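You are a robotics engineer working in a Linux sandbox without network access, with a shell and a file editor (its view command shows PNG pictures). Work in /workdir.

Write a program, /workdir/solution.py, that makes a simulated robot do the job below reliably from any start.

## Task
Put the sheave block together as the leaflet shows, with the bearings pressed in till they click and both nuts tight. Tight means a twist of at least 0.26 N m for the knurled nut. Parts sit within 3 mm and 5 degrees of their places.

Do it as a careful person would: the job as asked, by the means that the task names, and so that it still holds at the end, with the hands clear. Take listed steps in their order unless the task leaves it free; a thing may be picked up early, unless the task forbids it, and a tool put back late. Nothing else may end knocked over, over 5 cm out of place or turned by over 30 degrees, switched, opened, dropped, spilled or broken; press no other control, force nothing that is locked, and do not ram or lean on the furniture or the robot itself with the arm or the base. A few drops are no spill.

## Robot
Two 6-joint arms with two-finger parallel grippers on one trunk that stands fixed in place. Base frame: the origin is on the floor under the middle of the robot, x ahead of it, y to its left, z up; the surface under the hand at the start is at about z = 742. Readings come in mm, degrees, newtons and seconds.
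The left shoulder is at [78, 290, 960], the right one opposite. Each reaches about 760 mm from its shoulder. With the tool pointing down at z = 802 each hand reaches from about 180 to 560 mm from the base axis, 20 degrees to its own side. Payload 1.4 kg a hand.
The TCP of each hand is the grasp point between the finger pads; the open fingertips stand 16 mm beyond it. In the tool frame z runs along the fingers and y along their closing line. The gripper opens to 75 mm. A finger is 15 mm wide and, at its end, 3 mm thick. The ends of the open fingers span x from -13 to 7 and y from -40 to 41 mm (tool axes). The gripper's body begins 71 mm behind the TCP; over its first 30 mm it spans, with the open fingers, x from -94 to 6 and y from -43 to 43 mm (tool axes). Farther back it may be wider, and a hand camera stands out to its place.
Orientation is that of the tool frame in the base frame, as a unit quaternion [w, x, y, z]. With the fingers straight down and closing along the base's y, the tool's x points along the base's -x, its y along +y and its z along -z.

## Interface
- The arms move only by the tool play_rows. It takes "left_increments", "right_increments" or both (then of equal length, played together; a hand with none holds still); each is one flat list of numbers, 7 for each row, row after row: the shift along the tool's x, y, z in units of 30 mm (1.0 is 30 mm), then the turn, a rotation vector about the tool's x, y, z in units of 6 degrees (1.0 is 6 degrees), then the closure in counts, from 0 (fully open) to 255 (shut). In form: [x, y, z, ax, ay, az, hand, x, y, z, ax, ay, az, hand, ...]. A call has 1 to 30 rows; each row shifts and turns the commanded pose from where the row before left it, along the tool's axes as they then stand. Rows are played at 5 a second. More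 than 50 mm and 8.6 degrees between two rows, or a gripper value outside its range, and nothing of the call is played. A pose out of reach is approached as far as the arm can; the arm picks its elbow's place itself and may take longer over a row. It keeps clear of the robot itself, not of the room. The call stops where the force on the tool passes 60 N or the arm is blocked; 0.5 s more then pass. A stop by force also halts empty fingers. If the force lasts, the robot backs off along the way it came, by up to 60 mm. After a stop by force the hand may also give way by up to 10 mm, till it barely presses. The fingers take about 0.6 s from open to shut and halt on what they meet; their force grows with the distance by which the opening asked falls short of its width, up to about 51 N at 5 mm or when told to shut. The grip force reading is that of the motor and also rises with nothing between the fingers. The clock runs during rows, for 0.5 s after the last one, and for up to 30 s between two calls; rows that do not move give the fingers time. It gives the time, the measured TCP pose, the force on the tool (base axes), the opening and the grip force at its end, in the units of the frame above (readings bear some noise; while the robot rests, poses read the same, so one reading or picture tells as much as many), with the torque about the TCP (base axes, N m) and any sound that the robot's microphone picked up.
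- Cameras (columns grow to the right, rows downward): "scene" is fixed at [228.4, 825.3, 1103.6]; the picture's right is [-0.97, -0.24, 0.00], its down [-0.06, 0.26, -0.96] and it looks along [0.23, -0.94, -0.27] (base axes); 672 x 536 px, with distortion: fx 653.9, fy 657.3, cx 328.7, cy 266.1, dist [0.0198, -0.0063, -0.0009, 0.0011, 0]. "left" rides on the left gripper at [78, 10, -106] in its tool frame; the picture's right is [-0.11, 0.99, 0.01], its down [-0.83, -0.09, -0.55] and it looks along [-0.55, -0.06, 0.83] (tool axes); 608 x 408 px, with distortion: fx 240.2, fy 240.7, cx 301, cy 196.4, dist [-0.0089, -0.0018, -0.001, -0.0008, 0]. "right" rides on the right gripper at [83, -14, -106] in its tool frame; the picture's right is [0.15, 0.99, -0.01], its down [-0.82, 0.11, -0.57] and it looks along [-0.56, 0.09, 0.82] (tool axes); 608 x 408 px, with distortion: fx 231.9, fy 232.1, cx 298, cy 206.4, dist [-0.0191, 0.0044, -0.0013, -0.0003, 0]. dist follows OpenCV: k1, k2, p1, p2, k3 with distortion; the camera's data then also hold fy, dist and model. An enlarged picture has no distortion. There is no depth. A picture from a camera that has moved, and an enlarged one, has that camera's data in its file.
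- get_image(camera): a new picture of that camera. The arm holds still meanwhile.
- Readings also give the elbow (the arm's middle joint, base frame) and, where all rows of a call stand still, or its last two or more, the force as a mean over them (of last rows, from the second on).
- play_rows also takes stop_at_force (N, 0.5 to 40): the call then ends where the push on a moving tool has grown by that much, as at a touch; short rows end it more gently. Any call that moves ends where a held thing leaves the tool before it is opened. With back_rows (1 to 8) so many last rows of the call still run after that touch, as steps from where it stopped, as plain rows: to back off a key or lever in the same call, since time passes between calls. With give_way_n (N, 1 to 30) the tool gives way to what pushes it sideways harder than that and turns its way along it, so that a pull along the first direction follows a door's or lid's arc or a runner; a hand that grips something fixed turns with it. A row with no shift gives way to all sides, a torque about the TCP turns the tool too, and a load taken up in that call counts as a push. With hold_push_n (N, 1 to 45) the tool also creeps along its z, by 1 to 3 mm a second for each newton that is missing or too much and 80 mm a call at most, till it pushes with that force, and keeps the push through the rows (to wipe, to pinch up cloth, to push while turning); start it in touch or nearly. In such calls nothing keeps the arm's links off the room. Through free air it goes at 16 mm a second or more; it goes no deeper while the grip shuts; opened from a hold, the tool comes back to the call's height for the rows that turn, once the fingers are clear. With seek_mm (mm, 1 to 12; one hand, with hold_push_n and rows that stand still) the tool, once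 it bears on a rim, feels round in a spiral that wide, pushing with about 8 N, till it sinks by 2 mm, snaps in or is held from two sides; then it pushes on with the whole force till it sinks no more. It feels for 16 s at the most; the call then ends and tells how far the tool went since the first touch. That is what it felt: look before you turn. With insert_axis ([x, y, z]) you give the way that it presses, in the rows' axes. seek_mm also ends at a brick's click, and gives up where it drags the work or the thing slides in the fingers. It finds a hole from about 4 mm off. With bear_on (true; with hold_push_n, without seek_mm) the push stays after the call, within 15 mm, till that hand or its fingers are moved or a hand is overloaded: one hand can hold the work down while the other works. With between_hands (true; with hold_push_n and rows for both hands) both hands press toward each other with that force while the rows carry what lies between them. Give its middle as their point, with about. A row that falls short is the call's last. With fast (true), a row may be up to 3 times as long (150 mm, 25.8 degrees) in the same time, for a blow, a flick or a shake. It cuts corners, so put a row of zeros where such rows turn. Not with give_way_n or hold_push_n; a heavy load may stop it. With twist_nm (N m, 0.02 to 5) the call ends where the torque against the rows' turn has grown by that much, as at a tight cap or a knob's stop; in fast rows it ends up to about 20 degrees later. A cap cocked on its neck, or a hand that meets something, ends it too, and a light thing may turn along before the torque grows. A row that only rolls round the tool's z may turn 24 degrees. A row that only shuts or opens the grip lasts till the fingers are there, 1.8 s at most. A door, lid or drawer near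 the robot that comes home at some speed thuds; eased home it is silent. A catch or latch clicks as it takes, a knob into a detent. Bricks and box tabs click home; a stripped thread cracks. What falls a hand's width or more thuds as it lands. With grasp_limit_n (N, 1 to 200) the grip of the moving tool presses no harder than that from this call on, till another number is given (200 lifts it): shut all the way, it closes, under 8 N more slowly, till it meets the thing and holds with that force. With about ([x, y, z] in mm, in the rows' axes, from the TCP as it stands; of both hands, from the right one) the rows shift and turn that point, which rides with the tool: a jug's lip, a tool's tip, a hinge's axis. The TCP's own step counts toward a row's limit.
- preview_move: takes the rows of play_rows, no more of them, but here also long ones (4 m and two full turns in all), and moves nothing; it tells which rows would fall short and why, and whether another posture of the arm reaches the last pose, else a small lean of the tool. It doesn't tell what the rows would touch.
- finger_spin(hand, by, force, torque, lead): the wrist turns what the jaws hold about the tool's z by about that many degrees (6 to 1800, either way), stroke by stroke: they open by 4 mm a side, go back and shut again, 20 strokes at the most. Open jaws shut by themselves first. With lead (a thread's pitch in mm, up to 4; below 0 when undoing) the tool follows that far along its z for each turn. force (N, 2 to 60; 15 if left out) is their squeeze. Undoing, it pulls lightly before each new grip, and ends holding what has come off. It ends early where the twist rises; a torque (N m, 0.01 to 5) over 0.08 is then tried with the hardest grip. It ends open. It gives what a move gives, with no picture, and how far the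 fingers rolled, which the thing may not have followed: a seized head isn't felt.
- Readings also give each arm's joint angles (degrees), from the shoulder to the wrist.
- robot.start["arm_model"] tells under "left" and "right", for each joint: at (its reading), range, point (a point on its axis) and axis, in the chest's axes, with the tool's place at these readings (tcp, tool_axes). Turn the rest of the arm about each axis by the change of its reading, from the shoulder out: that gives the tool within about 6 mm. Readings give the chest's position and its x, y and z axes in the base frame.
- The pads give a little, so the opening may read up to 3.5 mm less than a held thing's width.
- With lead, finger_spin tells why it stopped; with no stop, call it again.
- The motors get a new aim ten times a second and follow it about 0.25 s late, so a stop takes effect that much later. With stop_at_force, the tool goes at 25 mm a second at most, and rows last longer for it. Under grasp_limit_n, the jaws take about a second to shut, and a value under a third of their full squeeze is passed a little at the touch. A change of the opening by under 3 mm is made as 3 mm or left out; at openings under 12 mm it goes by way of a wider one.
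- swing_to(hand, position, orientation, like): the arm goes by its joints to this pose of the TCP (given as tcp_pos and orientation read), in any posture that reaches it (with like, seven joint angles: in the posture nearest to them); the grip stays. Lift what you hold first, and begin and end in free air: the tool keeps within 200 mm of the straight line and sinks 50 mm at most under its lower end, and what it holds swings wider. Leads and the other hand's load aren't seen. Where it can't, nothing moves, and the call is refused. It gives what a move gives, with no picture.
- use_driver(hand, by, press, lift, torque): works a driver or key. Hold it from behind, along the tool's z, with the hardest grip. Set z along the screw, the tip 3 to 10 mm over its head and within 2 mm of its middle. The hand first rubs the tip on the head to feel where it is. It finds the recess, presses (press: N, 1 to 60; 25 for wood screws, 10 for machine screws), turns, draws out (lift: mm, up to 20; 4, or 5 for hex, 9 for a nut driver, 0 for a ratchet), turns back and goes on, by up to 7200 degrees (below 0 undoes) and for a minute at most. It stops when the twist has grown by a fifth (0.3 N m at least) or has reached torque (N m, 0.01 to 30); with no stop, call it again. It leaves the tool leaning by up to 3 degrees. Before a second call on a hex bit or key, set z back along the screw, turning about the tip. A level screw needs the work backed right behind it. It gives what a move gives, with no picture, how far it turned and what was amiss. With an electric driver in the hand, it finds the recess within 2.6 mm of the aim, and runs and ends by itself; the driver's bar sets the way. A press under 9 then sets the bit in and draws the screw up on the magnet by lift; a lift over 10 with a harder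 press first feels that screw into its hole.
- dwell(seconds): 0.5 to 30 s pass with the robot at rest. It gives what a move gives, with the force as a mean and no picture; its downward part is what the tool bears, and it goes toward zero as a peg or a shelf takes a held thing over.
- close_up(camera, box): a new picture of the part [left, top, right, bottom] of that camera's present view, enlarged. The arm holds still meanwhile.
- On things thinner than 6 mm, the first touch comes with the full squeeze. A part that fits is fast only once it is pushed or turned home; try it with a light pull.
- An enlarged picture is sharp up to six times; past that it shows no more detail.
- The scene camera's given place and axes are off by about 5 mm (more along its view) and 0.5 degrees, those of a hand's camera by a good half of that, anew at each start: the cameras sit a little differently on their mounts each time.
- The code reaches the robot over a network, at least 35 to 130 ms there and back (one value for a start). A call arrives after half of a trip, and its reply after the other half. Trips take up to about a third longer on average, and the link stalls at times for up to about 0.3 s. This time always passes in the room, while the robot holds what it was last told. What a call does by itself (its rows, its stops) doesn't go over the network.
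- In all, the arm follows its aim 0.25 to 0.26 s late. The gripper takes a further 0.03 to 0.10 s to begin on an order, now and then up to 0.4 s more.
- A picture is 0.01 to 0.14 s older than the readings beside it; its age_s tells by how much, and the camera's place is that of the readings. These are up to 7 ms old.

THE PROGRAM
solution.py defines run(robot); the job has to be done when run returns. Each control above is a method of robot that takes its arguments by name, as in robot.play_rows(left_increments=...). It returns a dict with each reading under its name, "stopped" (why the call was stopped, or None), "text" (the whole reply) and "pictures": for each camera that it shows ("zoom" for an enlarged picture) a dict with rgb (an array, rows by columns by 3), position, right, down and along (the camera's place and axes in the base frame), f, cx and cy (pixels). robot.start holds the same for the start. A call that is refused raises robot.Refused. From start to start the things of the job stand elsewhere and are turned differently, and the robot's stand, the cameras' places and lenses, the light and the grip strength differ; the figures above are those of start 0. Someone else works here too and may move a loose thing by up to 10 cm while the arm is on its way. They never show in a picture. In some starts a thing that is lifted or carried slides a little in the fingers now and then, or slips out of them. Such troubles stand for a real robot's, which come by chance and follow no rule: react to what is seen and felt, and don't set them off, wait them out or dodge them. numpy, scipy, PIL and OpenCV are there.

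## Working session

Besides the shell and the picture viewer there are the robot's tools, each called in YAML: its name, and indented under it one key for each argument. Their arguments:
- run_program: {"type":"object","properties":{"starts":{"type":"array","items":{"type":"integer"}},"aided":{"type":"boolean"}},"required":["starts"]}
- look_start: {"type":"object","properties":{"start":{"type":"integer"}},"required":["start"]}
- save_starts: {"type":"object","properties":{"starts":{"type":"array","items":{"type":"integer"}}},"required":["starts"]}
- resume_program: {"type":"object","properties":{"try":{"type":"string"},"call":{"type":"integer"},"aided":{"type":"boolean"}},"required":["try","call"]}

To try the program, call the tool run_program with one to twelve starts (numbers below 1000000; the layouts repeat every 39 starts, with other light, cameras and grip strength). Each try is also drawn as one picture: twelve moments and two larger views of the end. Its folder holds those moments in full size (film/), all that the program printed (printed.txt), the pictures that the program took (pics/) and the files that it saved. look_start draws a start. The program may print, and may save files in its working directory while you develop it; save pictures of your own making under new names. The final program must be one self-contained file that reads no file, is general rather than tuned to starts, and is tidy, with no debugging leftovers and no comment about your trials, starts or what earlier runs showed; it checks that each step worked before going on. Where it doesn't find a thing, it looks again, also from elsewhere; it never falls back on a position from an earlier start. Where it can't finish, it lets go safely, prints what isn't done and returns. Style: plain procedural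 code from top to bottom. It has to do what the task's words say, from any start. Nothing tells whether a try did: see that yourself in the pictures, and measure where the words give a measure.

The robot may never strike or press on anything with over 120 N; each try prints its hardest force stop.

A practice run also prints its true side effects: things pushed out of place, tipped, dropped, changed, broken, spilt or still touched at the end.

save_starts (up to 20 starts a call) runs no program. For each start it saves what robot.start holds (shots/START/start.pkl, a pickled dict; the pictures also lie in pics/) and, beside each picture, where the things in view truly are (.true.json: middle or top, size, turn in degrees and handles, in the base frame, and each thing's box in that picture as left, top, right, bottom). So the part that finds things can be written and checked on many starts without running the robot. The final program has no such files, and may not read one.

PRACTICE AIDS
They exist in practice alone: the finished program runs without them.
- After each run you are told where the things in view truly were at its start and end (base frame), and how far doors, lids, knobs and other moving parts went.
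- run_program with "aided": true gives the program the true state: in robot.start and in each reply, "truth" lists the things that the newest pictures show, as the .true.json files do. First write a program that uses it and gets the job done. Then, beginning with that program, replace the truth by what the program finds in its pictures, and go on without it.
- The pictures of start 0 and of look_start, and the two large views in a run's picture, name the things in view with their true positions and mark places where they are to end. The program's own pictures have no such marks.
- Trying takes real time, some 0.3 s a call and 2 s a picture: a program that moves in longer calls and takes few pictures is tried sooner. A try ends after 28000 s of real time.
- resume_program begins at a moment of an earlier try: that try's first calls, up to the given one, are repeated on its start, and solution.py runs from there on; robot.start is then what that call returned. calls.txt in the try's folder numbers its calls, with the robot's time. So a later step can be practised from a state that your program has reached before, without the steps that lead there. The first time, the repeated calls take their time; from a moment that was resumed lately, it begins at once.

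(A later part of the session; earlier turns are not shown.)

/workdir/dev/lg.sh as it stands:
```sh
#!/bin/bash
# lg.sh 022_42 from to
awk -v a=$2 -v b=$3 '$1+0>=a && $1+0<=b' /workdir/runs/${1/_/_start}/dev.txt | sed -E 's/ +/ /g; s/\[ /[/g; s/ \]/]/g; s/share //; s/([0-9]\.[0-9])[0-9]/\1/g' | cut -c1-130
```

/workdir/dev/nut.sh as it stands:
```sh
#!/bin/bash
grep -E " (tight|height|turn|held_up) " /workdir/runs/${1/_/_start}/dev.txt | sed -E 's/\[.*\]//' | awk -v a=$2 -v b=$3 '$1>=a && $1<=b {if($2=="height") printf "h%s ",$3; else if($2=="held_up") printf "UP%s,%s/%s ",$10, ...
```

```bash
cd /workdir && grep -m2 held_up runs/032_start201/dev.txt | cut -c1-260; dev/nut.sh 032_201 633 1000 | cut -c1-700; dev/lg.sh 030_233 650 709 | grep -E "peck|miss|held" | awk '$2=="held"{printf "(%s) ",$4} $2=="peck"{printf "P%s %s %s ",$3,$4,$5} $2=="miss"{printf "M%s %s %s %s %s; ",$3,$4,$7,$8,$9}' | cut -c1-700; echo;  dev/lg.sh 030_198 500 561 | grep -E "peck|miss|held" | awk '$2=="held"{printf "(%s) ",$4} $2=="peck"{printf "P%s %s %s ",$3,$4,$5} $2=="miss"{printf "M%s %s y%s %s %s %s; ",$3,$4,$6,$7,$8,$9}' | cut -c1-600
```

```text
673 held_up the left arm stopped: stopped in row 17 (left hand): the torque grew by the amount asked; the commanded pose is now the measured one 0.02 30.1
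738 held_up the left arm stopped: stopped in row 4 (left hand): the torque grew by the amount asked; the commanded pose is now the measured one 0.01 30.8
h66.4 T0.09/29.7 h65.24 UP17,0.02/30.1 h65.01 T0.1/31.2 h64.36 T0.08/30.6 h63.78 T0.11/29.7 h63.06 T0.06/29.3 h62.31 T0.1/29.3 h62.06 T0.08/29.7 h61.28 T0.11/30.4 h60.88 UP4,0.01/30.8 h60.19 0.07/30.6/-21 0.06/30.6/-23 0.11/30.6/-25 0.09/30.6/-27 0.11/30.6/-30 0.09/30.6/-32 0.07/30.6/-34 0.1/30.6/-36 0.1/30.6/-38 0.11/30.6/-41 0.1/30.6/-43 0.11/30.6/-45 0.07/30.6/-47 T0.11/30.8 h59.8 T0.09/31.5 h59.34 T0.08/31.5 h58.81 UP27,0.01/0.4 h58.44 0.31/31.0/-19 0.6/31.0/-19 
(0.8) P[4.4 -1.4 -1.0] (0.8) M[6.1 -1.8 [5.0 -1.9 -0.5]; P[-0.7 -0.6 -0.4] (0.8) M[-0.3 0.2 [-0.7 0.1 -0.7]; P[-0.2 -0.6 -0.7] (0.9) M[-0.2 -0.4 [-1.1 -0.5 -0.5]; P[0.4 0.1 -0.9] (0.8) M[0.9 0.4 [-0.1 0.3 -0.5]; P[-0.9 -0.5 0.2] (0.8) M[0.2 0.1 [-1.1 -0.0 -0.4]; P[-1.9 0.3 -0.6] (0.9) M[-0.5 -0.1 [-1.9 -0.3 -0.4]; P[-0.1 -0.3 -0.1] (0.9) M[-0.2 0.0 [0.0 0.0 -0.8]; P[-0.4 -0.3 -0.5] (0.9) M[0.7 0.2 [-0.8 0.1 -0.3]; P[-0.9 -0.7 -0.4] (0.9) M[0.4 -0.6 [-1.5 -0.8 -0.2]; P[0.2 0.2 -0.5] (0.9) M[-0.0 0.6 [-0.2 0.6 -0.7]; P[-1.2 -0.5 -0.1] (0.9) M[0.2 -0.3 [-1.6 -0.5 -0.2]; P[-1.3 -0.8 -0.0] (0.9) M[0.5 -0.3 [-1.2 -0.5 -0.2]; P[-1.7 0.5 -0.0] (0.9) M[-0.2 0.7 [-2.0 0.5 -0.2]; P[-2.1 -1.4 -0.6] (0.9

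(0.8) P[6.6 0.2 1.3] (0.8) M[11.2 -5.5 y0.4 [6.6 0.5 1.1]; P[-4.4 4.7 -0.1] (0.7) M[-4.6 -3.6 y-0.5 [-8.2 1.1 0.2]; P[-4.3 3.9 1.2] (0.8) M[-0.8 -2.8 y-0.0 [-5.5 3.3 0.6]; P[-4.7 4.7 1.0] (0.8) M[-1.4 0.0 y-0.0 [-5.9 5.9 0.5]; P[-3.4 6.3 0.3] (0.8) M[-0.5 1.8 y0.1 [-3.8 6.0 0.1]; P[-3.2 3.9 -0.3] (0.8) M[0.0 0.6 y-0.1 [-3.1 4.7 0.0]; P[-2.6 4.5 0.5] (0.8) M[4.1 -3.2 y0.2 [-1.7 4.4 0.5]; P[-5.2 7.1 -0.7] (0.8) M[0.3 3.0 y0.2 [-4.5 9.4 0.2]; P[-5.2 6.5 0.5] (0.7) M[2.5 -3.6 y-0.0 [-4.8 6.1 0.7]; P[-6.3 8.3 0.4] (0.7) M[1.2 -1.1 y-0.1 [-6.1 8.7 0.8]; P[-6.6 7.6 -0.0] (0.8) M[-0.3 0.6 y-0.1 [-6.1 
```

```bash
cd /workdir && cat build.sh && wc -l src/*.py && cat src/10_core.py src/15_parts.py
```

```text
#!/bin/bash
# usage: build.sh [tail files...]   -> solution.py ; always refreshes dev/lib.py
cd /workdir
cat src/*.py > dev/lib.py
cat src/*.py "$@" > solution.py
python3 -m py_compile solution.py
  374 src/10_core.py
   64 src/15_parts.py
   63 src/20_pics.py
  171 src/30_edges.py
  130 src/40_calib.py
  218 src/45_find.py
  125 src/50_plan.py
   63 src/55_look.py
  227 src/60_hands.py
  127 src/65_fasten.py
  105 src/70_survey.py
  147 src/80_steps.py
 1814 total
"""Puts the sheave block together with two soft arms and their hand cameras.

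Lengths are in mm and angles in radians, unless a name or a comment says otherwise.
A pose is a 4 x 4 matrix in the base frame. All that is known about the robot and
the work is kept in one dict, `job`, which every step reads and updates.
"""
from itertools import combinations, product

import cv2
import numpy as np
from scipy.linalg import block_diag
from scipy.spatial.transform import Rotation

DEG = np.pi / 180
UP = np.array([0.0, 0.0, 1.0])

# ---------------------------------------------------------------- the robot
SHOULDER = np.array([60.0, 300.0, 960.0])   # on the first axis of the left arm
SHOULDER_OUT, UPPER_ARM, FOREARM, ELBOW_STEP, WRIST = 20.0, 264.0, 245.0, 60.0, 74.0
WRIST_TO_TCP = np.array([44.0, 0.0, 166.0])
JOINT_LOW = np.array([-100, -60, 20, -80, -70, -113]) * DEG    # ranges less a margin
JOINT_HIGH = np.array([100, 112, 153, 83, 70, 113]) * DEG
JOINT_LAG = np.array([0.3, 0.6, 0.55, 0.45, 0.4, 0.4]) * DEG   # first guess of the friction
JOINT_STIFFNESS = np.array([80, 80, 80, 10, 10, 10]) * 1000.0  # N mm per radian
TRUNK_FRONT, TRUNK_TOP, SHOULDER_ROOM = 195.0, 890.0, 150.0    # bounds for a hand's camera
FULL_GAP = 75.0
PINCH = np.array([2.0, 0.0, 11.0])          # the point of the pads that holds a part
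# A finger from its tip back, in the tool frame: z, x of the back edge, thickness.
FINGER = [(16, -4.3, 2.5), (0, -18.5, 5.3), (-13, -26.2, 7.6), (-26, -33.8, 13), (-44, -70, 22),
          (-50, -96, 24), (-65, -96, 24)]
FINGER_FRONT = 7.1
TABLE_GUESS = 742.0

# Errors of an arm: joint zeros (6), shift and turn of the camera (6) and of the arm's foot (6),
# sag for each N m at the shoulder, elbow and wrist (3), and play (1).
ERROR_MEAN = np.r_[0, 0.4, np.zeros(14), -1.2, 0, 0.045, 0.03, 0.15, 0.12] * DEG
ERROR_SPREAD = np.r_[np.array([0.5, 0.6, 1, 2.5, 2.5, 2.5]) * DEG, 4, 2.5, 5, [0.2 * DEG] * 3,
                     10, 4, 4, np.array([0.3, 0.45, 0.01, 0.015, 0.03, 0.2, 0.04]) * DEG]
MOUNT_ERRORS, FOOT_ERRORS = slice(6, 12), slice(12, 18)
CAMERA_STRAY = np.array([0.3] * 3 + [0.07 * DEG] * 3)    # what these errors leave unexplained
EDGE_NOISE = 2.0                            # pixels; generous, as neighbours err alike


class Trouble(Exception):
    """A step did not work; its text says what was seen or felt."""


# ---------------------------------------------------------------- geometry
def turn(axis, angle):
    c, s = np.cos(angle), np.sin(angle)
    if axis == "x":
        return np.array([[1, 0, 0], [0, c, -s], [0, s, c]])
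    if axis == "y":
        return np.array([[c, 0, s], [0, 1, 0], [-s, 0, c]])
    return np.array([[c, -s, 0], [s, c, 0], [0, 0, 1]])


def make_pose(position, rotation=None):
    pose = np.eye(4)
    pose[:3, 3] = position
    if rotation is not None:
        pose[:3, :3] = rotation
    return pose


def small_pose(six):
    return make_pose(six[:3], cv2.Rodrigues(np.array(six[3:6], float))[0])


def six_of(pose):
    return np.r_[pose[:3, 3], Rotation.from_matrix(pose[:3, :3]).as_rotvec()]


def apply(pose, points):
    return np.asarray(points, float) @ pose[:3, :3].T + pose[:3, 3]


def invert(pose):
    return make_pose(-pose[:3, :3].T @ pose[:3, 3], pose[:3, :3].T)


def shifted(pose, shift):
    return make_pose(pose[:3, 3] + shift, pose[:3, :3])


def unit(vectors):
    return vectors / (np.linalg.norm(vectors, axis=-1, keepdims=True) + 1e-12)


def wrap(angle, period=2 * np.pi):
    return (angle + period / 2) % period - period / 2


def yaw_of(pose):
    return np.arctan2(pose[1, 0], pose[0, 0])


def hand_pose(point, heading, tilt):
    """The tool with its pinch at `point`, its pads upright, leaning by `tilt` toward `heading`."""
    rotation = turn("z", heading) @ turn("y", np.pi - tilt)
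    return make_pose(point - rotation @ PINCH, rotation)


def hand_angles(pose):
    heading = np.arctan2(-pose[0, 1], pose[1, 1])
    along = turn("z", -heading) @ pose[:3, 2]
    return heading, np.arctan2(along[0], -along[2])


def hand_hulls(gap):
    """Corners of the convex pieces of the fingers and of the gripper's body, in the tool frame."""
    hulls = [[(x, y, z) for x in (-94, 7) for y in (-44, 44) for z in (-101, -60)]]
    for side in (-1, 1):
        for piece in zip(FINGER, FINGER[1:]):
            hulls.append([(x, side * (gap / 2 + y), z) for z, back, thick in piece
                          for x in (back, FINGER_FRONT) for y in (0, thick)])
    return np.array(hulls, float)


# ---------------------------------------------------------------- kinematics
def chain(arm, q):
    """The tool's pose, a point on each joint's axis, and the axes."""
    r0 = turn("z", q[0])
    r1, r2, r3 = (r0 @ turn("y", pitch) for pitch in np.cumsum(q[1:4]))
    r5 = r3 @ turn("x", -q[4]) @ turn("z", -q[5])
    p1 = arm["base"] + SHOULDER_OUT * r0[:, 0]
    p2 = p1 + UPPER_ARM * r1[:, 2]
    p3 = p2 + FOREARM * r2[:, 2] - ELBOW_STEP * r2[:, 0]
    p4 = p3 + WRIST * r3[:, 2]
    return (make_pose(p4 + r5 @ WRIST_TO_TCP, r5), np.array([arm["base"], p1, p2, p3, p4, p4]),
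            np.array([UP, r0[:, 1], r0[:, 1], r0[:, 1], -r3[:, 0], -r5[:, 2]]))


def jacobian(arm, q, point):
    _, points, axes = chain(arm, q)
    return np.vstack([np.cross(axes, point - points).T, axes.T])


def solve_joints(arm, pose):
    """The joints of a faultless arm at this pose; out of reach, the elbow is straight."""
    wrist = pose[:3, 3] - pose[:3, :3] @ WRIST_TO_TCP - arm["base"]
    swivel = np.arctan2(wrist[1], wrist[0])
    rest = turn("z", -swivel) @ pose[:3, :3]
    pitch = np.arctan2(rest[0, 2], rest[2, 2]) % (2 * np.pi)
    sway = np.arcsin(np.clip(rest[1, 2], -1, 1))
    rest = (turn("y", pitch) @ turn("x", -sway)).T @ rest
    out = np.hypot(wrist[0], wrist[1]) - SHOULDER_OUT - WRIST * np.sin(pitch)
    up = wrist[2] - WRIST * np.cos(pitch)
    fore = np.hypot(FOREARM, ELBOW_STEP)
    cosine = np.clip((out**2 + up**2 - UPPER_ARM**2 - fore**2) / (2 * UPPER_ARM * fore), -1, 1)
    bend = np.arccos(cosine)
    shoulder = np.arctan2(out, up) - np.arctan2(fore * np.sin(bend), UPPER_ARM + fore * cosine)
    elbow = bend + np.arctan2(ELBOW_STEP, FOREARM)
    return np.array([swivel, shoulder, elbow, pitch - shoulder - elbow, sway, -yaw_of(rest)])


def joint_errors(arm, q, play, errors):
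    """How far the links stand from what the motors read."""
    tool, points, axes = chain(arm, q)
    masses = np.array([0, 1.2, 1.0, 0.45, 0.4, 0.7])
    centres = np.vstack([(points[:5] + points[1:]) / 2, apply(tool, [-34, 0, -86])])
    carried = np.cumsum(masses[::-1])[::-1, None]
    lever = np.cumsum((masses[:, None] * centres)[::-1], axis=0)[::-1] - carried * points
    load = 0.00981 * (lever[:, 0] * axes[:, 1] - lever[:, 1] * axes[:, 0])
    slack = errors[21] * np.array([1, 0.3, 0, 0, 0.4, 0.25])
    return errors[:6] + errors[[18, 18, 19, 20, 20, 20]] * load - slack * play


def foot_error(arm, errors):
    return make_pose(arm["base"]) @ small_pose(errors[FOOT_ERRORS]) @ make_pose(-arm["base"])


def true_pose(arm, q, play, errors):
    return foot_error(arm, errors) @ chain(arm, q + joint_errors(arm, q, play, errors))[0]


def tool_pose(arm):
    return true_pose(arm, arm["q"], arm["play"], arm["errors"])


def camera_mount(arm):
    return arm["mount"] @ small_pose(arm["errors"][MOUNT_ERRORS])


def joints_for(arm, pose, play=0.0):
    """The motor angles at which the tool truly has this pose."""
    q = solve_joints(arm, invert(foot_error(arm, arm["errors"])) @ pose)
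    return q - joint_errors(arm, q - arm["errors"][:6], play, arm["errors"])


def joint_room(arm, pose):
    """The angle left before a joint ends or the hand meets the trunk; below zero it is out of reach."""
    q = solve_joints(arm, invert(foot_error(arm, arm["errors"])) @ pose) - arm["errors"][:6]
    eye = apply(chain(arm, q)[0], arm["mount"][:3, 3])
    free = min(max(eye[0] - TRUNK_FRONT, eye[2] - TRUNK_TOP),
               np.linalg.norm((eye - arm["base"])[:2]) - SHOULDER_ROOM)
    return min(np.min(q - JOINT_LOW), np.min(JOINT_HIGH - q), 0.5 * DEG * free)


def elbow_at(arm, pose):
    return solve_joints(arm, invert(foot_error(arm, arm["errors"])) @ pose)[2] - arm["errors"][2]


def within_reach(arm, pose):
    """The pose, drawn toward the shoulder by up to 40 mm where the elbow would be too straight."""
    inward = -4 * unit((pose[:3, 3] - arm["base"]) * (1, 1, 0))
    for _ in range(10):
        if elbow_at(arm, pose) > 32 * DEG:
            break
        pose = shifted(pose, inward)
    return pose


def bearing_from(arm, point):
    return np.arctan2(point[1] - arm["base"][1], point[0] - arm["base"][0])


# ---------------------------------------------------------------- readings
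def read_pose(reply, name):
    w, x, y, z = reply[name + "_orientation"]
    return make_pose(reply[name + "_tcp_pos"], Rotation.from_quat([x, y, z, w]).as_matrix())


def read_camera(picture):
    axes = np.array([picture["right"], picture["down"], picture["along"]]).T
    return make_pose(picture["position"], Rotation.from_matrix(axes).as_matrix())


def read_joints(arm, reply):
    """The joint angles, sharpened by the tool's pose, which is given more finely."""
    a, side = reply[arm["name"] + "_joint angles"], arm["side"]
    q = np.array([-side * a[0], a[1], a[3], a[4], side * (a[5] - 90), side * a[6]]) * DEG
    tool, read = chain(arm, q)[0], read_pose(reply, arm["name"])
    miss = np.r_[read[:3, 3] - tool[:3, 3],
                 Rotation.from_matrix(read[:3, :3] @ tool[:3, :3].T).as_rotvec()]
    weight = np.array([0.01] * 3 + [1.0] * 3)
    rows = np.vstack([jacobian(arm, q, tool[:3, 3]) * weight[:, None], np.eye(6)])
    return q + np.linalg.lstsq(rows, np.r_[miss * weight, np.zeros(6)], rcond=None)[0]


def note_joints(arm, q):
    arm["play"], arm["q"] = np.clip(arm["play"] + (q - arm["q"]) / (0.15 * DEG), -1, 1), q
    if arm["held"]:
        arm["held"]["pose"] = tool_pose(arm) @ arm["hold"]


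def take_readings(job, reply):
    for arm in job["arms"]:
        note_joints(arm, read_joints(arm, reply))
        arm["gap"] = reply[arm["name"] + "_finger_gap"]
    job["reply"] = reply
    job["snaps"] += "snap" in str(reply.get("heard"))


def new_job(robot):
    job = {"robot": robot, "arms": [], "table": TABLE_GUESS, "things": [], "clutter": np.zeros((0, 3)),
           "views": [], "stations": [], "links": [], "spots": [], "snaps": 0, "placed": None, "stale": False, "surveys": 0,
           "todo": [(kind, list(posts), seat) for kind, posts, seat in STEPS]}
    for name, side in (("left", 1), ("right", -1)):
        arm = {"name": name, "side": side, "base": SHOULDER * [1, side, 1],
               "errors": ERROR_MEAN.copy(), "play": np.zeros(6), "lag": JOINT_LAG.copy(),
               "grip": FULL_GAP, "held": None, "blur": 0.04, "parked": False,
               "prior": (ERROR_MEAN.copy(), np.diag(ERROR_SPREAD**-2))}
        arm["q"] = arm["aim"] = read_joints(arm, robot.start)
        picture = robot.start["pictures"][name]
        arm["mount"] = invert(chain(arm, arm["q"])[0]) @ read_camera(picture)
        arm["lens"] = {"f": picture["f"], "centre": np.array([picture["cx"], picture["cy"]]),
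                       "size": np.array(picture["rgb"].shape[1::-1])}
        job["arms"].append(arm)
    take_readings(job, robot.start)
    return job


# ---------------------------------------------------------------- moving
def swing(job, arm, q):
    """Goes by the joints; afterward the commanded pose is known exactly."""
    pose = chain(arm, q)[0]
    x, y, z, w = Rotation.from_matrix(pose[:3, :3]).as_quat().tolist()
    try:
        reply = job["robot"].swing_to(hand=arm["name"], position=pose[:3, 3].tolist(), orientation=[w, x, y, z])
    except job["robot"].Refused as refusal:
        raise Trouble(f"the {arm['name']} arm refused a move: {refusal}") from None
    take_readings(job, reply)
    arm["aim"] = q


def steady(job, arm):
    """Sets the commanded pose anew, as it strays a little with every call of rows."""
    swing(job, arm, arm["aim"])


def play(job, arm, aims, grips=None, **options):
    """Commands these motor angles and openings, one row for each, or more for a long step."""
    rows, pose = [], chain(arm, arm["aim"])[0]
    for aim, grip in zip(aims, grips or [arm["grip"]] * len(aims)):
        step = invert(pose) @ chain(arm, aim)[0]
        angle = Rotation.from_matrix(step[:3, :3]).magnitude()
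        count = max(np.linalg.norm(step[:3, 3]) / 45, angle / (8.2 * DEG))
        count = 1 + int(count / 3 if options.get("fast") else count)
        for q in np.linspace(arm["aim"], aim, count + 1)[1:]:
            step = invert(pose) @ chain(arm, q)[0]
            pose = pose @ step
            rows.append(np.r_[step[:3, 3] / 30,
                              Rotation.from_matrix(step[:3, :3]).as_rotvec() / (6 * DEG),
                              round(255 * (1 - min(grip, FULL_GAP) / FULL_GAP))])
        arm["aim"], arm["grip"] = aim, grip
    for first in range(0, len(rows), 30):
        numbers = np.ravel(rows[first:first + 30]).tolist()
        reply = job["robot"].play_rows(**{arm["name"] + "_increments": numbers}, **options)
        take_readings(job, reply)
        if reply["stopped"] or "out of reach" in reply["text"]:
            swing(job, arm, arm["q"])
            raise Trouble(f"the {arm['name']} arm stopped: {reply['stopped'] or 'out of reach'}")


def shut(job, arm, squeeze):
    """Closes the fingers, with the motors aimed at where they stand so that the hand stays still."""
    play(job, arm, [arm["q"]] * 2, [0, 0], grasp_limit_n=squeeze)


def pushing(arm, point, newtons):
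    """How far the motors have to aim past where they stand to press down on this point."""
    return -newtons * jacobian(arm, arm["q"], point)[2] / JOINT_STIFFNESS


def aim_for(arm, pose, way):
    """The motor aims that bring the tool and its load to this pose, each joint coming the given way."""
    q, weight = joints_for(arm, pose, way), WEIGHTS.get(arm["held"]["kind"], 0) if arm["held"] else 0
    return q + way * arm["lag"] + weight * jacobian(arm, q, apply(pose, PINCH))[2] / JOINT_STIFFNESS


def lead(arm, poses):
    """Motor aims that take the tool through these poses, ahead of it by the joints' friction."""
    aims, last = [], arm["q"] - joints_for(arm, tool_pose(arm), arm["play"])
    last = last + joints_for(arm, tool_pose(arm))
    way = np.clip((arm["aim"] - arm["q"]) / arm["lag"], -1, 1)
    for pose in poses:
        q = joints_for(arm, pose)
        way = np.clip(way + (q - last) / (0.12 * DEG), -1, 1)
        aims.append(aim_for(arm, pose, way))
        last = q
    return aims, way


def line(start, end, step):
    """Poses along a straight line, at most `step` apart, which slow down toward the end."""
    first, last = (np.r_[apply(pose, PINCH), hand_angles(pose)] for pose in (start, end))
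    change = last - first
    count = max(np.linalg.norm(change[:3]) / step, np.linalg.norm(change[3:]) / (7 * DEG))
    shares = np.linspace(0, 1, int(count) + 2)[1:]
    if count > 2:
        shares = np.r_[shares[:-1], 1 - 0.3 * shares[0], 1]
    sways = [Rotation.from_matrix(hand_pose(0, *v[3:])[:3, :3].T @ pose[:3, :3]).as_rotvec()
             for v, pose in ((first, start), (last, end))]
    poses = []
    for share in shares:
        v = first + share * change
        sway = small_pose(np.r_[0, 0, 0, sways[0] + share * (sways[1] - sways[0])])
        poses.append(hand_pose(v[:3], v[3], v[4]) @ make_pose(PINCH) @ sway @ make_pose(-PINCH))
    return poses


def move(job, arm, *corners, step=30.0):
    """Moves through free air along straight lines, and learns the friction from the miss."""
    poses, before = [tool_pose(arm)], arm["q"]
    for corner in corners:
        poses += line(poses[-1], corner, step)
    aims, way = lead(arm, poses[1:])
    play(job, arm, [np.clip(aim, JOINT_LOW - 4 * DEG, JOINT_HIGH + 4 * DEG) for aim in aims + aims[-1:]])
    miss = np.clip(arm["q"] - joints_for(arm, poses[-1], way), -DEG, DEG)
    miss *= (np.abs(arm["q"] - before) > 2 * DEG) & (np.abs(way) == 1)
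    arm["lag"] = np.clip(arm["lag"] - 0.1 * miss * way, 0.4 * JOINT_LAG, 3 * JOINT_LAG)


# ---------------------------------------------------------------- the parts
# Posts on the wall plate: place along the plate, radius, height of the top.
AXLES = [(-54.0, 4.0, 72.5), (54.0, 4.0, 72.5)]
MIDDLE_POST = [(0.0, 4.0, 55.5)]
END_POSTS = [(-94.0, 3.0, 55.5), (94.0, 3.0, 55.5)]
POSTS = AXLES + MIDDLE_POST + END_POSTS
PLATE_THICKNESS, BOARD_THICKNESS = 6.0, 8.0
THREAD_END = 54.0                           # a part can catch on the step there

# A shape stands on z = 0. Drums: x, y, radius, bottom, top. Rings (holes and marks): x, y,
# radius, z. Slabs: half length, half width, bottom, top. Lines: their corners.
SHAPES = {
    "leaflet": {"lines": [[(0, -210, 3), (0, 210, 3), (148, 210, 262), (148, -210, 262), (0, -210, 3)]]},
    "stand": {"lines": [[(0, -210, 3), (0, 210, 3), (190, 210, 3), (42, 210, 262), (42, -210, 262),
                         (190, -210, 3), (0, -210, 3)],
                        [(8, -126, 3), (72, -126, 208)], [(8, 126, 3), (72, 126, 208)]]},
    "board": {"slabs": [(75, 50, 0, BOARD_THICKNESS)]},
    "plate": {"slabs": [(107.8, 41.8, 0, PLATE_THICKNESS)],
              "drums": [(x, 0, r, PLATE_THICKNESS, top - 1) for x, r, top in POSTS],
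              "rings": [(x, y, 4.45, PLATE_THICKNESS) for x in (-92, 92) for y in (-29, 29)]},
    "cover": {"slabs": [(106, 17, 0, 4)], "rings": [(x, 0, r + 0.3, 4) for x, r, _ in POSTS]},
    "spacer": {"drums": [(0, 0, 9, 0.35, 9.65)], "rings": [(0, 0, 4.3, 10)]},
    "sheave": {"drums": [(0, 0, 28.85, 0.2, 2.1), (0, 0, 28.85, 15.9, 17.8)], "rings": [(0, 0, 11.05, 18)],
               "cores": [(0, 0, 24, 0, 18)]},
    "bearing": {"drums": [(0, 0, 11, 0.9, 10.5), (0, 0, 13, 10.5, 12), (0, 0, 7, 12, 16)],
                "rings": [(0, 0, 4.15, 16), (0, 0, 10.8, 12)]},
    "pillar": {"drums": [(0, 0, 9, 0.3, 44.7)], "rings": [(0, 0, 4.2, 45)]},
    "roller": {"drums": [(0, 0, 6.93, 0.3, 44.7)], "rings": [(0, 0, 3.3, 45)]},
    "washer": {"drums": [(0, 0, 12, 0.1, 2.9)], "rings": [(0, 0, 4.25, 3)]},
    "nut": {"drums": [(0, 0, 15.9, 0.3, 13.7)], "rings": [(0, 0, 4.25, 14)]},
}
CLEAREST_LEVEL = {"leaflet": 3, "stand": 3, "plate": 4.5, "bearing": 14}    # seen from above; others: the top
# Heights over the table at which a thing may stand; others stand on the table or the peg board.
RESTS = {"plate": (0,), "board": (0,), "cover": (0, 12), "washer": (0, BOARD_THICKNESS, 16)}
# How a part is held: its width between the pads, and the pinch's height over its foot.
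GRIPS = {"spacer": (18, 8.5), "sheave": (58, 14), "bearing": (26, 11), "pillar": (18, 38),
         "roller": (14, 38), "cover": (34, 3), "washer": (24, 3), "nut": (32, 9), "post": (8, 24)}
WEIGHTS = {"cover": 2.2, "sheave": 0.7, "pillar": 0.5, "nut": 0.4, "bearing": 0.3}     # N; others are light

# The leaflet's steps: the kind of part, its posts, and the height of its foot when it is home.
STEPS = [("spacer", AXLES, 6), ("sheave", AXLES, 16), ("bearing", AXLES, 25), ("spacer", AXLES, 41),
         ("pillar", MIDDLE_POST, 6), ("roller", END_POSTS, 6), ("cover", MIDDLE_POST, 51),
         ("washer", AXLES, 55), ("nut", AXLES, 58)]
RELEASE = {"bearing": 7, "washer": 4, "nut": 6}     # let go this far over the seat; others 1
SLACK = {"bearing": 4.0}                    # it may be seen this far over the seat; others 2.5
LONGEST_LEAD = 185.0                        # of the command over the tool; more counts as blocked
EASY_REACH, LONGEST_SLIDE = 545.0, 42.0     # a plate that lies farther off is drawn in by this
NUT_TWIST = 0.52                            # N m as read; about 0.1 of it is the joints' friction
NUT_OPENING = 52.0
MAP_CORNER, MAP_SIZE = np.array([170.0, -960.0]), np.array([720.0, 1920.0])    # where parts are sought
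# Lookouts: bearing outward from the shoulder, reach, height, tilt and roll, in degrees and mm.
# The first ones pass over the stands, whose places are not known by then.
PARKED = (50, 272, 1055, 20, 0)
HIGH_LOOKOUTS = [(-50, 330, 1050, 19, 35), (-15, 290, 1047, 17, 10), (30, 310, 1047, 18, -15)]
LOW_LOOKOUTS = [(50, 430, 930, 8, 0), (40, 290, 950, 0, -30), (0, 240, 960, 0, 0), (0, 390, 930, 5, 0),
                (-33, 450, 930, 10, 25), (-55, 290, 950, 0, 45)]
FIRST_LOOKOUTS = [HIGH_LOOKOUTS[0], (-45, 400, 1050, 30, -20), (-25, 250, 1047, 25, -45), HIGH_LOOKOUTS[1],
                  (0, 350, 1050, 30, 50), HIGH_LOOKOUTS[2], (10, 240, 1055, 20, 0), PARKED]
SURE, POSSIBLE = 0.6, 0.5                   # shares of a thing's edges that the lookouts show
ATTEMPTS = 8                                # for each part
CARRY_HEIGHT = 88.0                         # of a carried part's foot, over the table
TILTS = np.array([14, 20, 7, 26, 0, 31, 36, 40, 44, 47, 52]) * DEG     # of the hand, the best first
```

```bash
cd /workdir && cat src/60_hands.py src/65_fasten.py
```

```text
# ---------------------------------------------------------------- handling
def holds(arm):
    return arm["held"] is not None and -4 < arm["gap"] - GRIPS[arm["held"]["kind"]][0] < 2


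def raised(job, arm, tool):
    """The pose at or over this one where the hand and its load pass over all the parts."""
    lowest = (tool @ arm["hold"])[2, 3] if arm["held"] else apply(tool, PINCH)[2] - 8
    return within_reach(arm, shifted(tool, max(job["table"] + CARRY_HEIGHT - lowest, 0) * UP))


def around_shoulder(arm, bearing, reach, height, tilt, roll=0.0):
    spot = arm["base"] * (1, 1, 0) + (reach * np.cos(bearing), reach * np.sin(bearing), height)
    return hand_pose(spot, bearing + roll, tilt)


def way_margin(job, arm, corners):
    """How far the hand stays from the stands on this way; a joint past its end counts as near."""
    poses = [pose for ends in zip(corners, corners[1:]) for pose in line(*ends, 30)]
    return min(min(clearance(job, arm, pose, (0, FULL_GAP), job["clutter"]), 35 + 5 * joint_room(arm, pose) / DEG)
               for pose in poses)


def route(job, arm, start, end):
    """The corners of a way between two raised poses: straight, or else round by the arm's middle reach."""
    enough = min(25, way_margin(job, arm, [start, start]) - 1, way_margin(job, arm, [end, end]) - 1)
    if way_margin(job, arm, [start, end]) > enough:
        return [start, end]
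    bearing = np.mean([bearing_from(arm, pose[:3, 3]) for pose in (start, end)])
    height, tilt = max(start[2, 3], end[2, 3]), max(hand_angles(pose)[1] for pose in (start, end))
    ways = [[start, around_shoulder(arm, bearing, reach, height, tilt), end] for reach in (400, 350, 300, 250)]
    return max([[start, end]] + ways, key=lambda corners: min(way_margin(job, arm, corners), enough))


def lookout_pose(arm, bearing, reach, height, tilt, roll):
    return around_shoulder(arm, arm["side"] * bearing * DEG, reach, height, tilt * DEG, arm["side"] * roll * DEG)


def park(job, arm):
    if not arm["parked"]:
        start = raised(job, arm, tool_pose(arm))
        drawn_in = around_shoulder(arm, bearing_from(arm, start[:3, 3]), 275, 1035, 18 * DEG)
        move(job, arm, *route(job, arm, start, drawn_in), lookout_pose(arm, *PARKED), step=40)
        arm["parked"] = True


def travel(job, arm, goal):
    for other in job["arms"]:
        if other is not arm:
            park(job, other)
    arm["parked"] = False
    move(job, arm, *route(job, arm, raised(job, arm, tool_pose(arm)), raised(job, arm, goal)))
    steady(job, arm)
    if raised(job, arm, goal)[2, 3] > goal[2, 3] + 7:
        move(job, arm, goal, step=10)


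def settle_at(job, arm, goal):
    for _ in range(3):
        move(job, arm, goal, step=8)
        miss = apply(tool_pose(arm), PINCH) - apply(goal, PINCH)
        trace("settle", turn("z", -hand_angles(goal)[0]) @ miss)  #D
        if np.all(abs(miss) < 1.5):
            break


def grasp(job, plan):
    arm, thing = plan["arm"], plan["thing"]
    settle_at(job, arm, grip_pose(thing, thing["pose"], plan["take"], plan["tilt"], plan["along"]))
    shut(job, arm, 200 if thing["kind"] == "cover" else 25)
    trace("shut", arm["gap"], job["reply"][arm["name"] + "_gripper_force"])  #D
    pose = thing["pose"] if thing["kind"] == "cover" else make_pose(thing["pose"][:3, 3], turn("z", plan["take"]))
    arm["held"], arm["hold"], arm["source"] = thing, invert(tool_pose(arm)) @ pose, pose
    arm["hold"][1, 3] = 0
    if not holds(arm):
        arm["held"], thing["failed"] = None, thing.get("failed", []) + [plan["take"]]
        raise Trouble(f"the fingers closed to {arm['gap']} mm on the {thing['kind']}")


def pick(job, plan):
    arm, thing = plan["arm"], plan["thing"]

    def above():
        grip = grip_pose(thing, thing["pose"], plan["take"], plan["tilt"], plan["along"])
        return within_reach(arm, shifted(grip, (height_of(thing) - GRIPS[thing["kind"]][1] + 14) * UP))

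    arm["grip"] = FULL_GAP
    travel(job, arm, raised(job, arm, above()))
    must_see(job, arm, thing)
    arm["grip"] = opening_for(thing)
    move(job, arm, above(), step=15)
    must_see(job, arm, thing)
    grasp(job, plan)
    if thing["rest"] == 0:
        job["spots"].append(arm["source"][:3, 3])
    move(job, arm, raised(job, arm, tool_pose(arm)), step=15)
    look_at_held(job, arm)


def let_go(job, arm, gap):
    arm["held"] = None
    play(job, arm, [arm["q"]] * 3, [arm["grip"], gap, gap])
    move(job, arm, raised(job, arm, tool_pose(arm)), step=15)


def put_down(job, arm, pose):
    """Sets the held part down at this pose, as upright as the arm can get it."""
    thing, tool = arm["held"], pose @ invert(arm["hold"])
    heading, tilt = hand_angles(tool)
    for other in sorted(TILTS, key=lambda other: abs(other - tilt)):
        if joint_room(arm, tool) < 0 or hand_angles(tool)[1] > TILTS.max() + DEG:
            tool = hand_pose(apply(tool, PINCH), heading, other)
    travel(job, arm, shifted(tool, 15 * UP))
    peck(job, arm, tool, 8, 4)
    let_go(job, arm, opening_for(thing))
    thing["pose"], thing["rest"] = pose, thing["rest"] * (pose[2, 3] > job["table"] + 5)


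# ---------------------------------------------------------------- putting a part on its post
def tool_over(job, plan, height):
    """The tool's pose with the held part's foot at this height over its post."""
    arm, plate = plan["arm"], job["plate"]["pose"]
    yaw = plan["put"] - yaw_of(plate)
    if arm["held"]["kind"] == "cover":
        yaw = np.pi * round((yaw + (arm["hold"][1, 1] < 0) * np.pi) / np.pi)
    return plate @ make_pose((plan["post"][0], 0, height), turn("z", yaw)) @ invert(arm["hold"])


def held_offset(job, plan):
    """Where the held part's foot is, from the foot of its post."""
    return plan["thing"]["pose"][:3, 3] - apply(job["plate"]["pose"], (plan["post"][0], 0, 0))


def peck(job, arm, tool, rise, depth):
    """Comes straight down through this pose, with every joint already on its way when it gets there."""
    poses = [shifted(tool, height * UP) for height in np.linspace(rise, -depth, 1 + round((rise + depth) / 2.5))]
    way = np.where(joints_for(arm, poses[-1]) - joints_for(arm, poses[0]) > -0.1 * DEG, 1.0, -1.0)
    aims = [aim_for(arm, pose, way) for pose in poses]
    swing(job, arm, aims[0] - way * (2 * arm["lag"] + 0.5 * DEG))
    play(job, arm, aims[:1] + aims)


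def wiggle(job, arm):
    """Stirs a part that has caught on its post, while bearing down a little."""
    tool = tool_pose(arm)
    poses = [shifted(tool, turn("z", 2.6 * k) @ (2.5, 0, -0.7 * k)) @ make_pose(0, turn("z", (-1) ** k * 0.7 * DEG))
             for k in range(10) for _ in range(2)]
    play(job, arm, lead(arm, poses + [shifted(tool, -6 * UP)])[0])


def miss_on_post(job, plan, top):
    """How far the held part, which rests on a post, is seen to stand off it: a shift and a turn."""
    arm, thing = plan["arm"], plan["thing"]
    look_at(job, arm, job["plate"], 4)
    look_at_held(job, arm)
    miss = held_offset(job, plan) - top * UP
    ray = thing["pose"][:3, 3] - (tool_pose(arm) @ camera_mount(arm))[:3, 3]
    yaw = wrap(yaw_of(thing["pose"]) - yaw_of(job["plate"]["pose"]), np.pi) * (thing["kind"] == "cover")
    return (miss - ray * np.clip(miss[2] + 0.8, -1.5, 1.5) / ray[2]) * (1, 1, 0), yaw


def thread_on(job, plan, floor):
    """Brings the held part over its post, and lowers it to `floor` or till it catches."""
    arm, thing = plan["arm"], plan["thing"]
    top = (AXLES[0] if thing["kind"] == "cover" else plan["post"])[2]
    frame = turn("z", -bearing_from(arm, job["plate"]["pose"][:3, 3]))  #D
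    if thing["kind"] == "cover":            # from right over the posts it would hide them
        across = job["plate"]["pose"][:3, 1]
        travel(job, arm, shifted(tool_over(job, plan, top + 16), -35 * across * np.sign(across[0])))
        must_see(job, arm, job["plate"])
        move(job, arm, tool_over(job, plan, top + 12), step=10)
        look_at(job, arm, job["plate"], 3)
    else:
        travel(job, arm, tool_over(job, plan, top + 12))
        must_see(job, arm, job["plate"])
    look_at_held(job, arm)
    goal = tool_over(job, plan, top) @ arm["hold"]
    for count in range(14):
        tool = goal @ invert(arm["hold"])
        if elbow_at(arm, shifted(tool, 8 * UP)) < 30 * DEG or abs(hand_angles(tool)[1] - plan["tilt"]) > 10 * DEG:
            raise Trouble(f"the {thing['kind']} sits askew in the fingers")
        peck(job, arm, tool, 8, 10)
        trace("peck", frame @ held_offset(job, plan) - top * UP, frame @ job["reply"][arm["name"] + "_ft_force"])  #D
        if held_offset(job, plan)[2] < top - 5 and np.linalg.norm(held_offset(job, plan)[:2]) < 4.5:
            break
        miss, yaw = miss_on_post(job, plan, top)
        trace("miss", frame @ miss, yaw / DEG, frame @ held_offset(job, plan) - top * UP)  #D
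        wish = turn("z", 2.4 * count) @ (0.12 * count, 0, 0)
        goal = make_pose(goal[:3, 3] + 0.8 * (wish - miss), turn("z", -0.8 * yaw) @ goal[:3, :3])
    else:
        raise Trouble(f"the {thing['kind']} does not go onto its post")
    bias = np.clip(held_offset(job, plan), -1.5, 1.5) * (0.6, 0.6, 0)
    for level in [THREAD_END - 10] * (floor < THREAD_END - 10 < top - 20) + [floor]:
        move(job, arm, shifted(tool_over(job, plan, level), bias), step=6)
        trace("lower", level, frame @ held_offset(job, plan), frame @ job["reply"][arm["name"] + "_ft_force"])  #D
        if held_offset(job, plan)[2] > level + 5:
            break


def build_in(job, thing, x, height):
    """Makes a part that is home a piece of the wall plate's shape."""
    shape = dict(job["plate"]["shape"])
    for key, solids in thing["shape"].items():
        shift = {"slabs": (0, 0, height, height), "rings": (x, 0, 0, height)}.get(key, (x, 0, 0, height, height))
        shape[key] = shape.get(key, []) + [tuple(np.add(solid, shift)) for solid in solids]
    job["plate"]["shape"], job["placed"] = shape, None
    job["things"] = [other for other in job["things"] if other is not thing]


def ease_down(job, plan, seat):
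    """Sees that a part has slid down to its seat; while it has not, stirs it and lifts it by turns."""
    arm, thing, x = plan["arm"], plan["thing"], plan["post"][0]
    for count in range(10):
        last = held_offset(job, plan)[2]
        height = height_on_post(job, arm, thing, x, [seat, last] if last > seat + 3 else [seat])
        if height < seat + SLACK.get(thing["kind"], 2.2):
            return
        settle_at(job, arm, grip_pose(thing, thing["pose"], plan["put"], plan["tilt"], plan["along"]))
        shut(job, arm, 25)
        if count % 2:
            move(job, arm, shifted(tool_pose(arm), turn("z", 1.2 * count) @ (1.5, 0, 7)), step=3)
        else:
            wiggle(job, arm)
        let_go(job, arm, opening_for(thing))
    raise Trouble(f"the {thing['kind']} does not slide down its post")


# ---------------------------------------------------------------- pressing and screwing
def press_once(job, bearing):
    """Presses on a bearing's flange with the fingertips, which hold its hub, till it clicks."""
    plan = plan_carry(job, bearing, bearing["pose"])
    if plan["cost"] == np.inf:
        raise Trouble("no hand can press on the bearing")
    arm, corner, snaps = plan["arm"], np.array([FINGER_FRONT - 1, 0, FINGER[0][0]]), job["snaps"]

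    def tips_at(height):
        tool = hand_pose(apply(job["plate"]["pose"] @ seat, height * UP), plan["put"], plan["tilt"])
        return tool @ make_pose(PINCH - corner)

    seat, arm["grip"] = invert(job["plate"]["pose"]) @ bearing["pose"], 20
    travel(job, arm, raised(job, arm, tips_at(0)))
    must_see(job, arm, job["plate"])
    settle_at(job, arm, tips_at(24))
    peck(job, arm, tips_at(12), 8, 2)
    play(job, arm, [arm["aim"]] * 2, [0, 0], grasp_limit_n=25)
    rest, tips = arm["aim"], apply(tool_pose(arm), corner)
    frame = turn("z", -arm["q"][0])  #D
    trace("press", arm["name"], plan["tilt"] / DEG, arm["gap"], frame @ (tips - bearing["pose"][:3, 3]))  #D
    step = pushing(arm, tips, 2.0)
    sink = jacobian(arm, arm["q"], tips)[:3] @ step
    try:
        for counts in np.array_split(np.linspace(1, min(18, LONGEST_LEAD / np.linalg.norm(sink)), 16), 4):
            if job["snaps"] == snaps and 9 < arm["gap"] < 17:
                play(job, arm, [rest + count * step for count in counts])
                trace(" ", frame @ (apply(tool_pose(arm), corner) - tips), frame @ job["reply"][arm["name"] + "_ft_force"])  #D
        if job["snaps"] == snaps and 9 < arm["gap"] < 17:
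            axis = unit(sink) @ chain(arm, arm["aim"])[0][:3, :3]
            play(job, arm, [arm["aim"]] * 12, hold_push_n=45, insert_axis=axis.tolist())
            trace(" h", frame @ (apply(tool_pose(arm), corner) - tips), frame @ job["reply"][arm["name"] + "_ft_force"])  #D
    except Trouble as trouble:
        print(f"While pressing a bearing in, {trouble}.")
    swing(job, arm, rest)
    let_go(job, arm, 32)


def press_home(job, bearing, snaps):
    for _ in range(4):
        if job["snaps"] == snaps:
            press_once(job, bearing)
    if job["snaps"] == snaps:
        raise Trouble("the bearing does not click")


def grips_nut(arm):
    return -4.5 < arm["gap"] - GRIPS["nut"][0] < 1.5


def tighten(job, arm, enough):
    """Twists the nut firmly, while bearing down so that the plate stays; tells whether it is tight."""
    shut(job, arm, 200)
    tool, twist, angle = tool_pose(arm), 0.0, 0.0
    axle, push = make_pose(apply(tool, PINCH)), pushing(arm, apply(tool, PINCH), 9.0)
    play(job, arm, [arm["q"] + share * push for share in (0.3, 0.7, 1)])
    while twist < enough and angle < 28 * DEG and grips_nut(arm):
        angle += min((enough + 0.1 - twist) * 1000 / JOINT_STIFFNESS[5], 2.2 * DEG)
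        pose = axle @ make_pose(0, turn("z", -angle)) @ invert(axle) @ tool
        play(job, arm, [joints_for(arm, pose, arm["play"]) + push])
        twist = job["reply"][arm["name"] + "_moment"][2]
        trace("tight", twist, job["reply"][arm["name"] + "_ft_force"], arm["gap"], hand_angles(tool_pose(arm))[0] / DEG)  #D
    tight = twist >= enough and grips_nut(arm)
    play(job, arm, [arm["q"]] * 3, [0, 0, NUT_OPENING])
    return tight


def turn_nut(job, arm, poses, squeeze):
    """One stroke with a light grip; tells whether the nut held it up, as a seated one does."""
    for _ in range(4):                      # a light grip closes slowly
        if not grips_nut(arm):
            shut(job, arm, squeeze)
    held_up = False
    try:
        if grips_nut(arm):
            play(job, arm, lead(arm, poses)[0], twist_nm=0.015 * squeeze)
        trace("turn", job["reply"][arm["name"] + "_moment"][2], job["reply"][arm["name"] + "_ft_force"], arm["gap"])  #D
    except Trouble as trouble:
        trace("held_up", str(trouble), job["reply"][arm["name"] + "_moment"][2], arm["gap"])  #D
        held_up = True
    play(job, arm, [arm["q"]] * 2, [0, NUT_OPENING])
    return held_up


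def roll_to(job, arm, nut, heading, tilt):
    """Takes the open fingers round the nut, or over it if it is not between them."""
    if np.linalg.norm((apply(tool_pose(arm), PINCH) - nut["pose"][:3, 3])[:2]) > 7:
        return travel(job, arm, grip_pose(nut, nut["pose"], heading, tilt))
    gone = heading - hand_angles(tool_pose(arm))[0]
    headings = heading - np.sign(gone) * np.r_[np.arange(abs(gone), 4 * DEG, -18 * DEG), 3 * DEG, 0, 0]
    play(job, arm, lead(arm, [grip_pose(nut, nut["pose"], h, tilt) for h in headings])[0], fast=True)
    steady(job, arm)


def screw_down(job, nut, x, seat):
    """Runs the nut down its axle stroke by stroke, and tightens it once it is seated."""
    height = apply(invert(job["plate"]["pose"]), nut["pose"][:3, 3])[2]
    nut["pose"] = job["plate"]["pose"] @ make_pose((x, 0, seat))
    arm, tilt, headings = plan_stroke(job, nut)
    trace("stroke", arm["name"], tilt / DEG, len(headings))  #D
    nut["pose"], arm["grip"] = job["plate"]["pose"] @ make_pose((x, 0, height)), NUT_OPENING
    travel(job, arm, raised(job, arm, grip_pose(nut, nut["pose"], headings[0], tilt)))
    must_see(job, arm, job["plate"])
    move(job, arm, grip_pose(nut, job["plate"]["pose"] @ make_pose((x, 0, height)), headings[0], tilt), step=10)
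    heights, squeeze, held_up, enough = [], 7, False, NUT_TWIST
    per_turn = 1 + 45 // len(headings)
    # The twist is read best with the hand in line with the arm.
    in_line = np.clip(bearing_from(arm, nut["pose"][:3, 3]) + 10 * DEG, headings[-4], headings[0])
    for _ in range(14 * per_turn):
        height = height_on_post(job, arm, nut, x, [height])
        heights.append(height)
        trace("height", height, squeeze)  #D
        held_up |= len(heights) > per_turn and heights[-1 - per_turn] - height < 0.4
        if held_up and height < seat + 2.5:
            roll_to(job, arm, nut, in_line, tilt)
            if tighten(job, arm, enough):
                return let_go(job, arm, NUT_OPENING)
            enough = max(enough - 0.02, NUT_TWIST - 0.08)
            height = height_on_post(job, arm, nut, x, [height])
        squeeze = min(squeeze + 2 * held_up, 22)
        roll_to(job, arm, nut, headings[0], tilt)
        low = shifted(nut["pose"], (-4 if height > seat + 6 else -1) * UP)
        stroke = np.linspace(headings[0], headings[-1], 30 if height < seat + 2 else len(headings))
        held_up = turn_nut(job, arm, [grip_pose(nut, low, heading, tilt) for heading in stroke], float(squeeze))
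    raise Trouble("the nut does not get tight")
```

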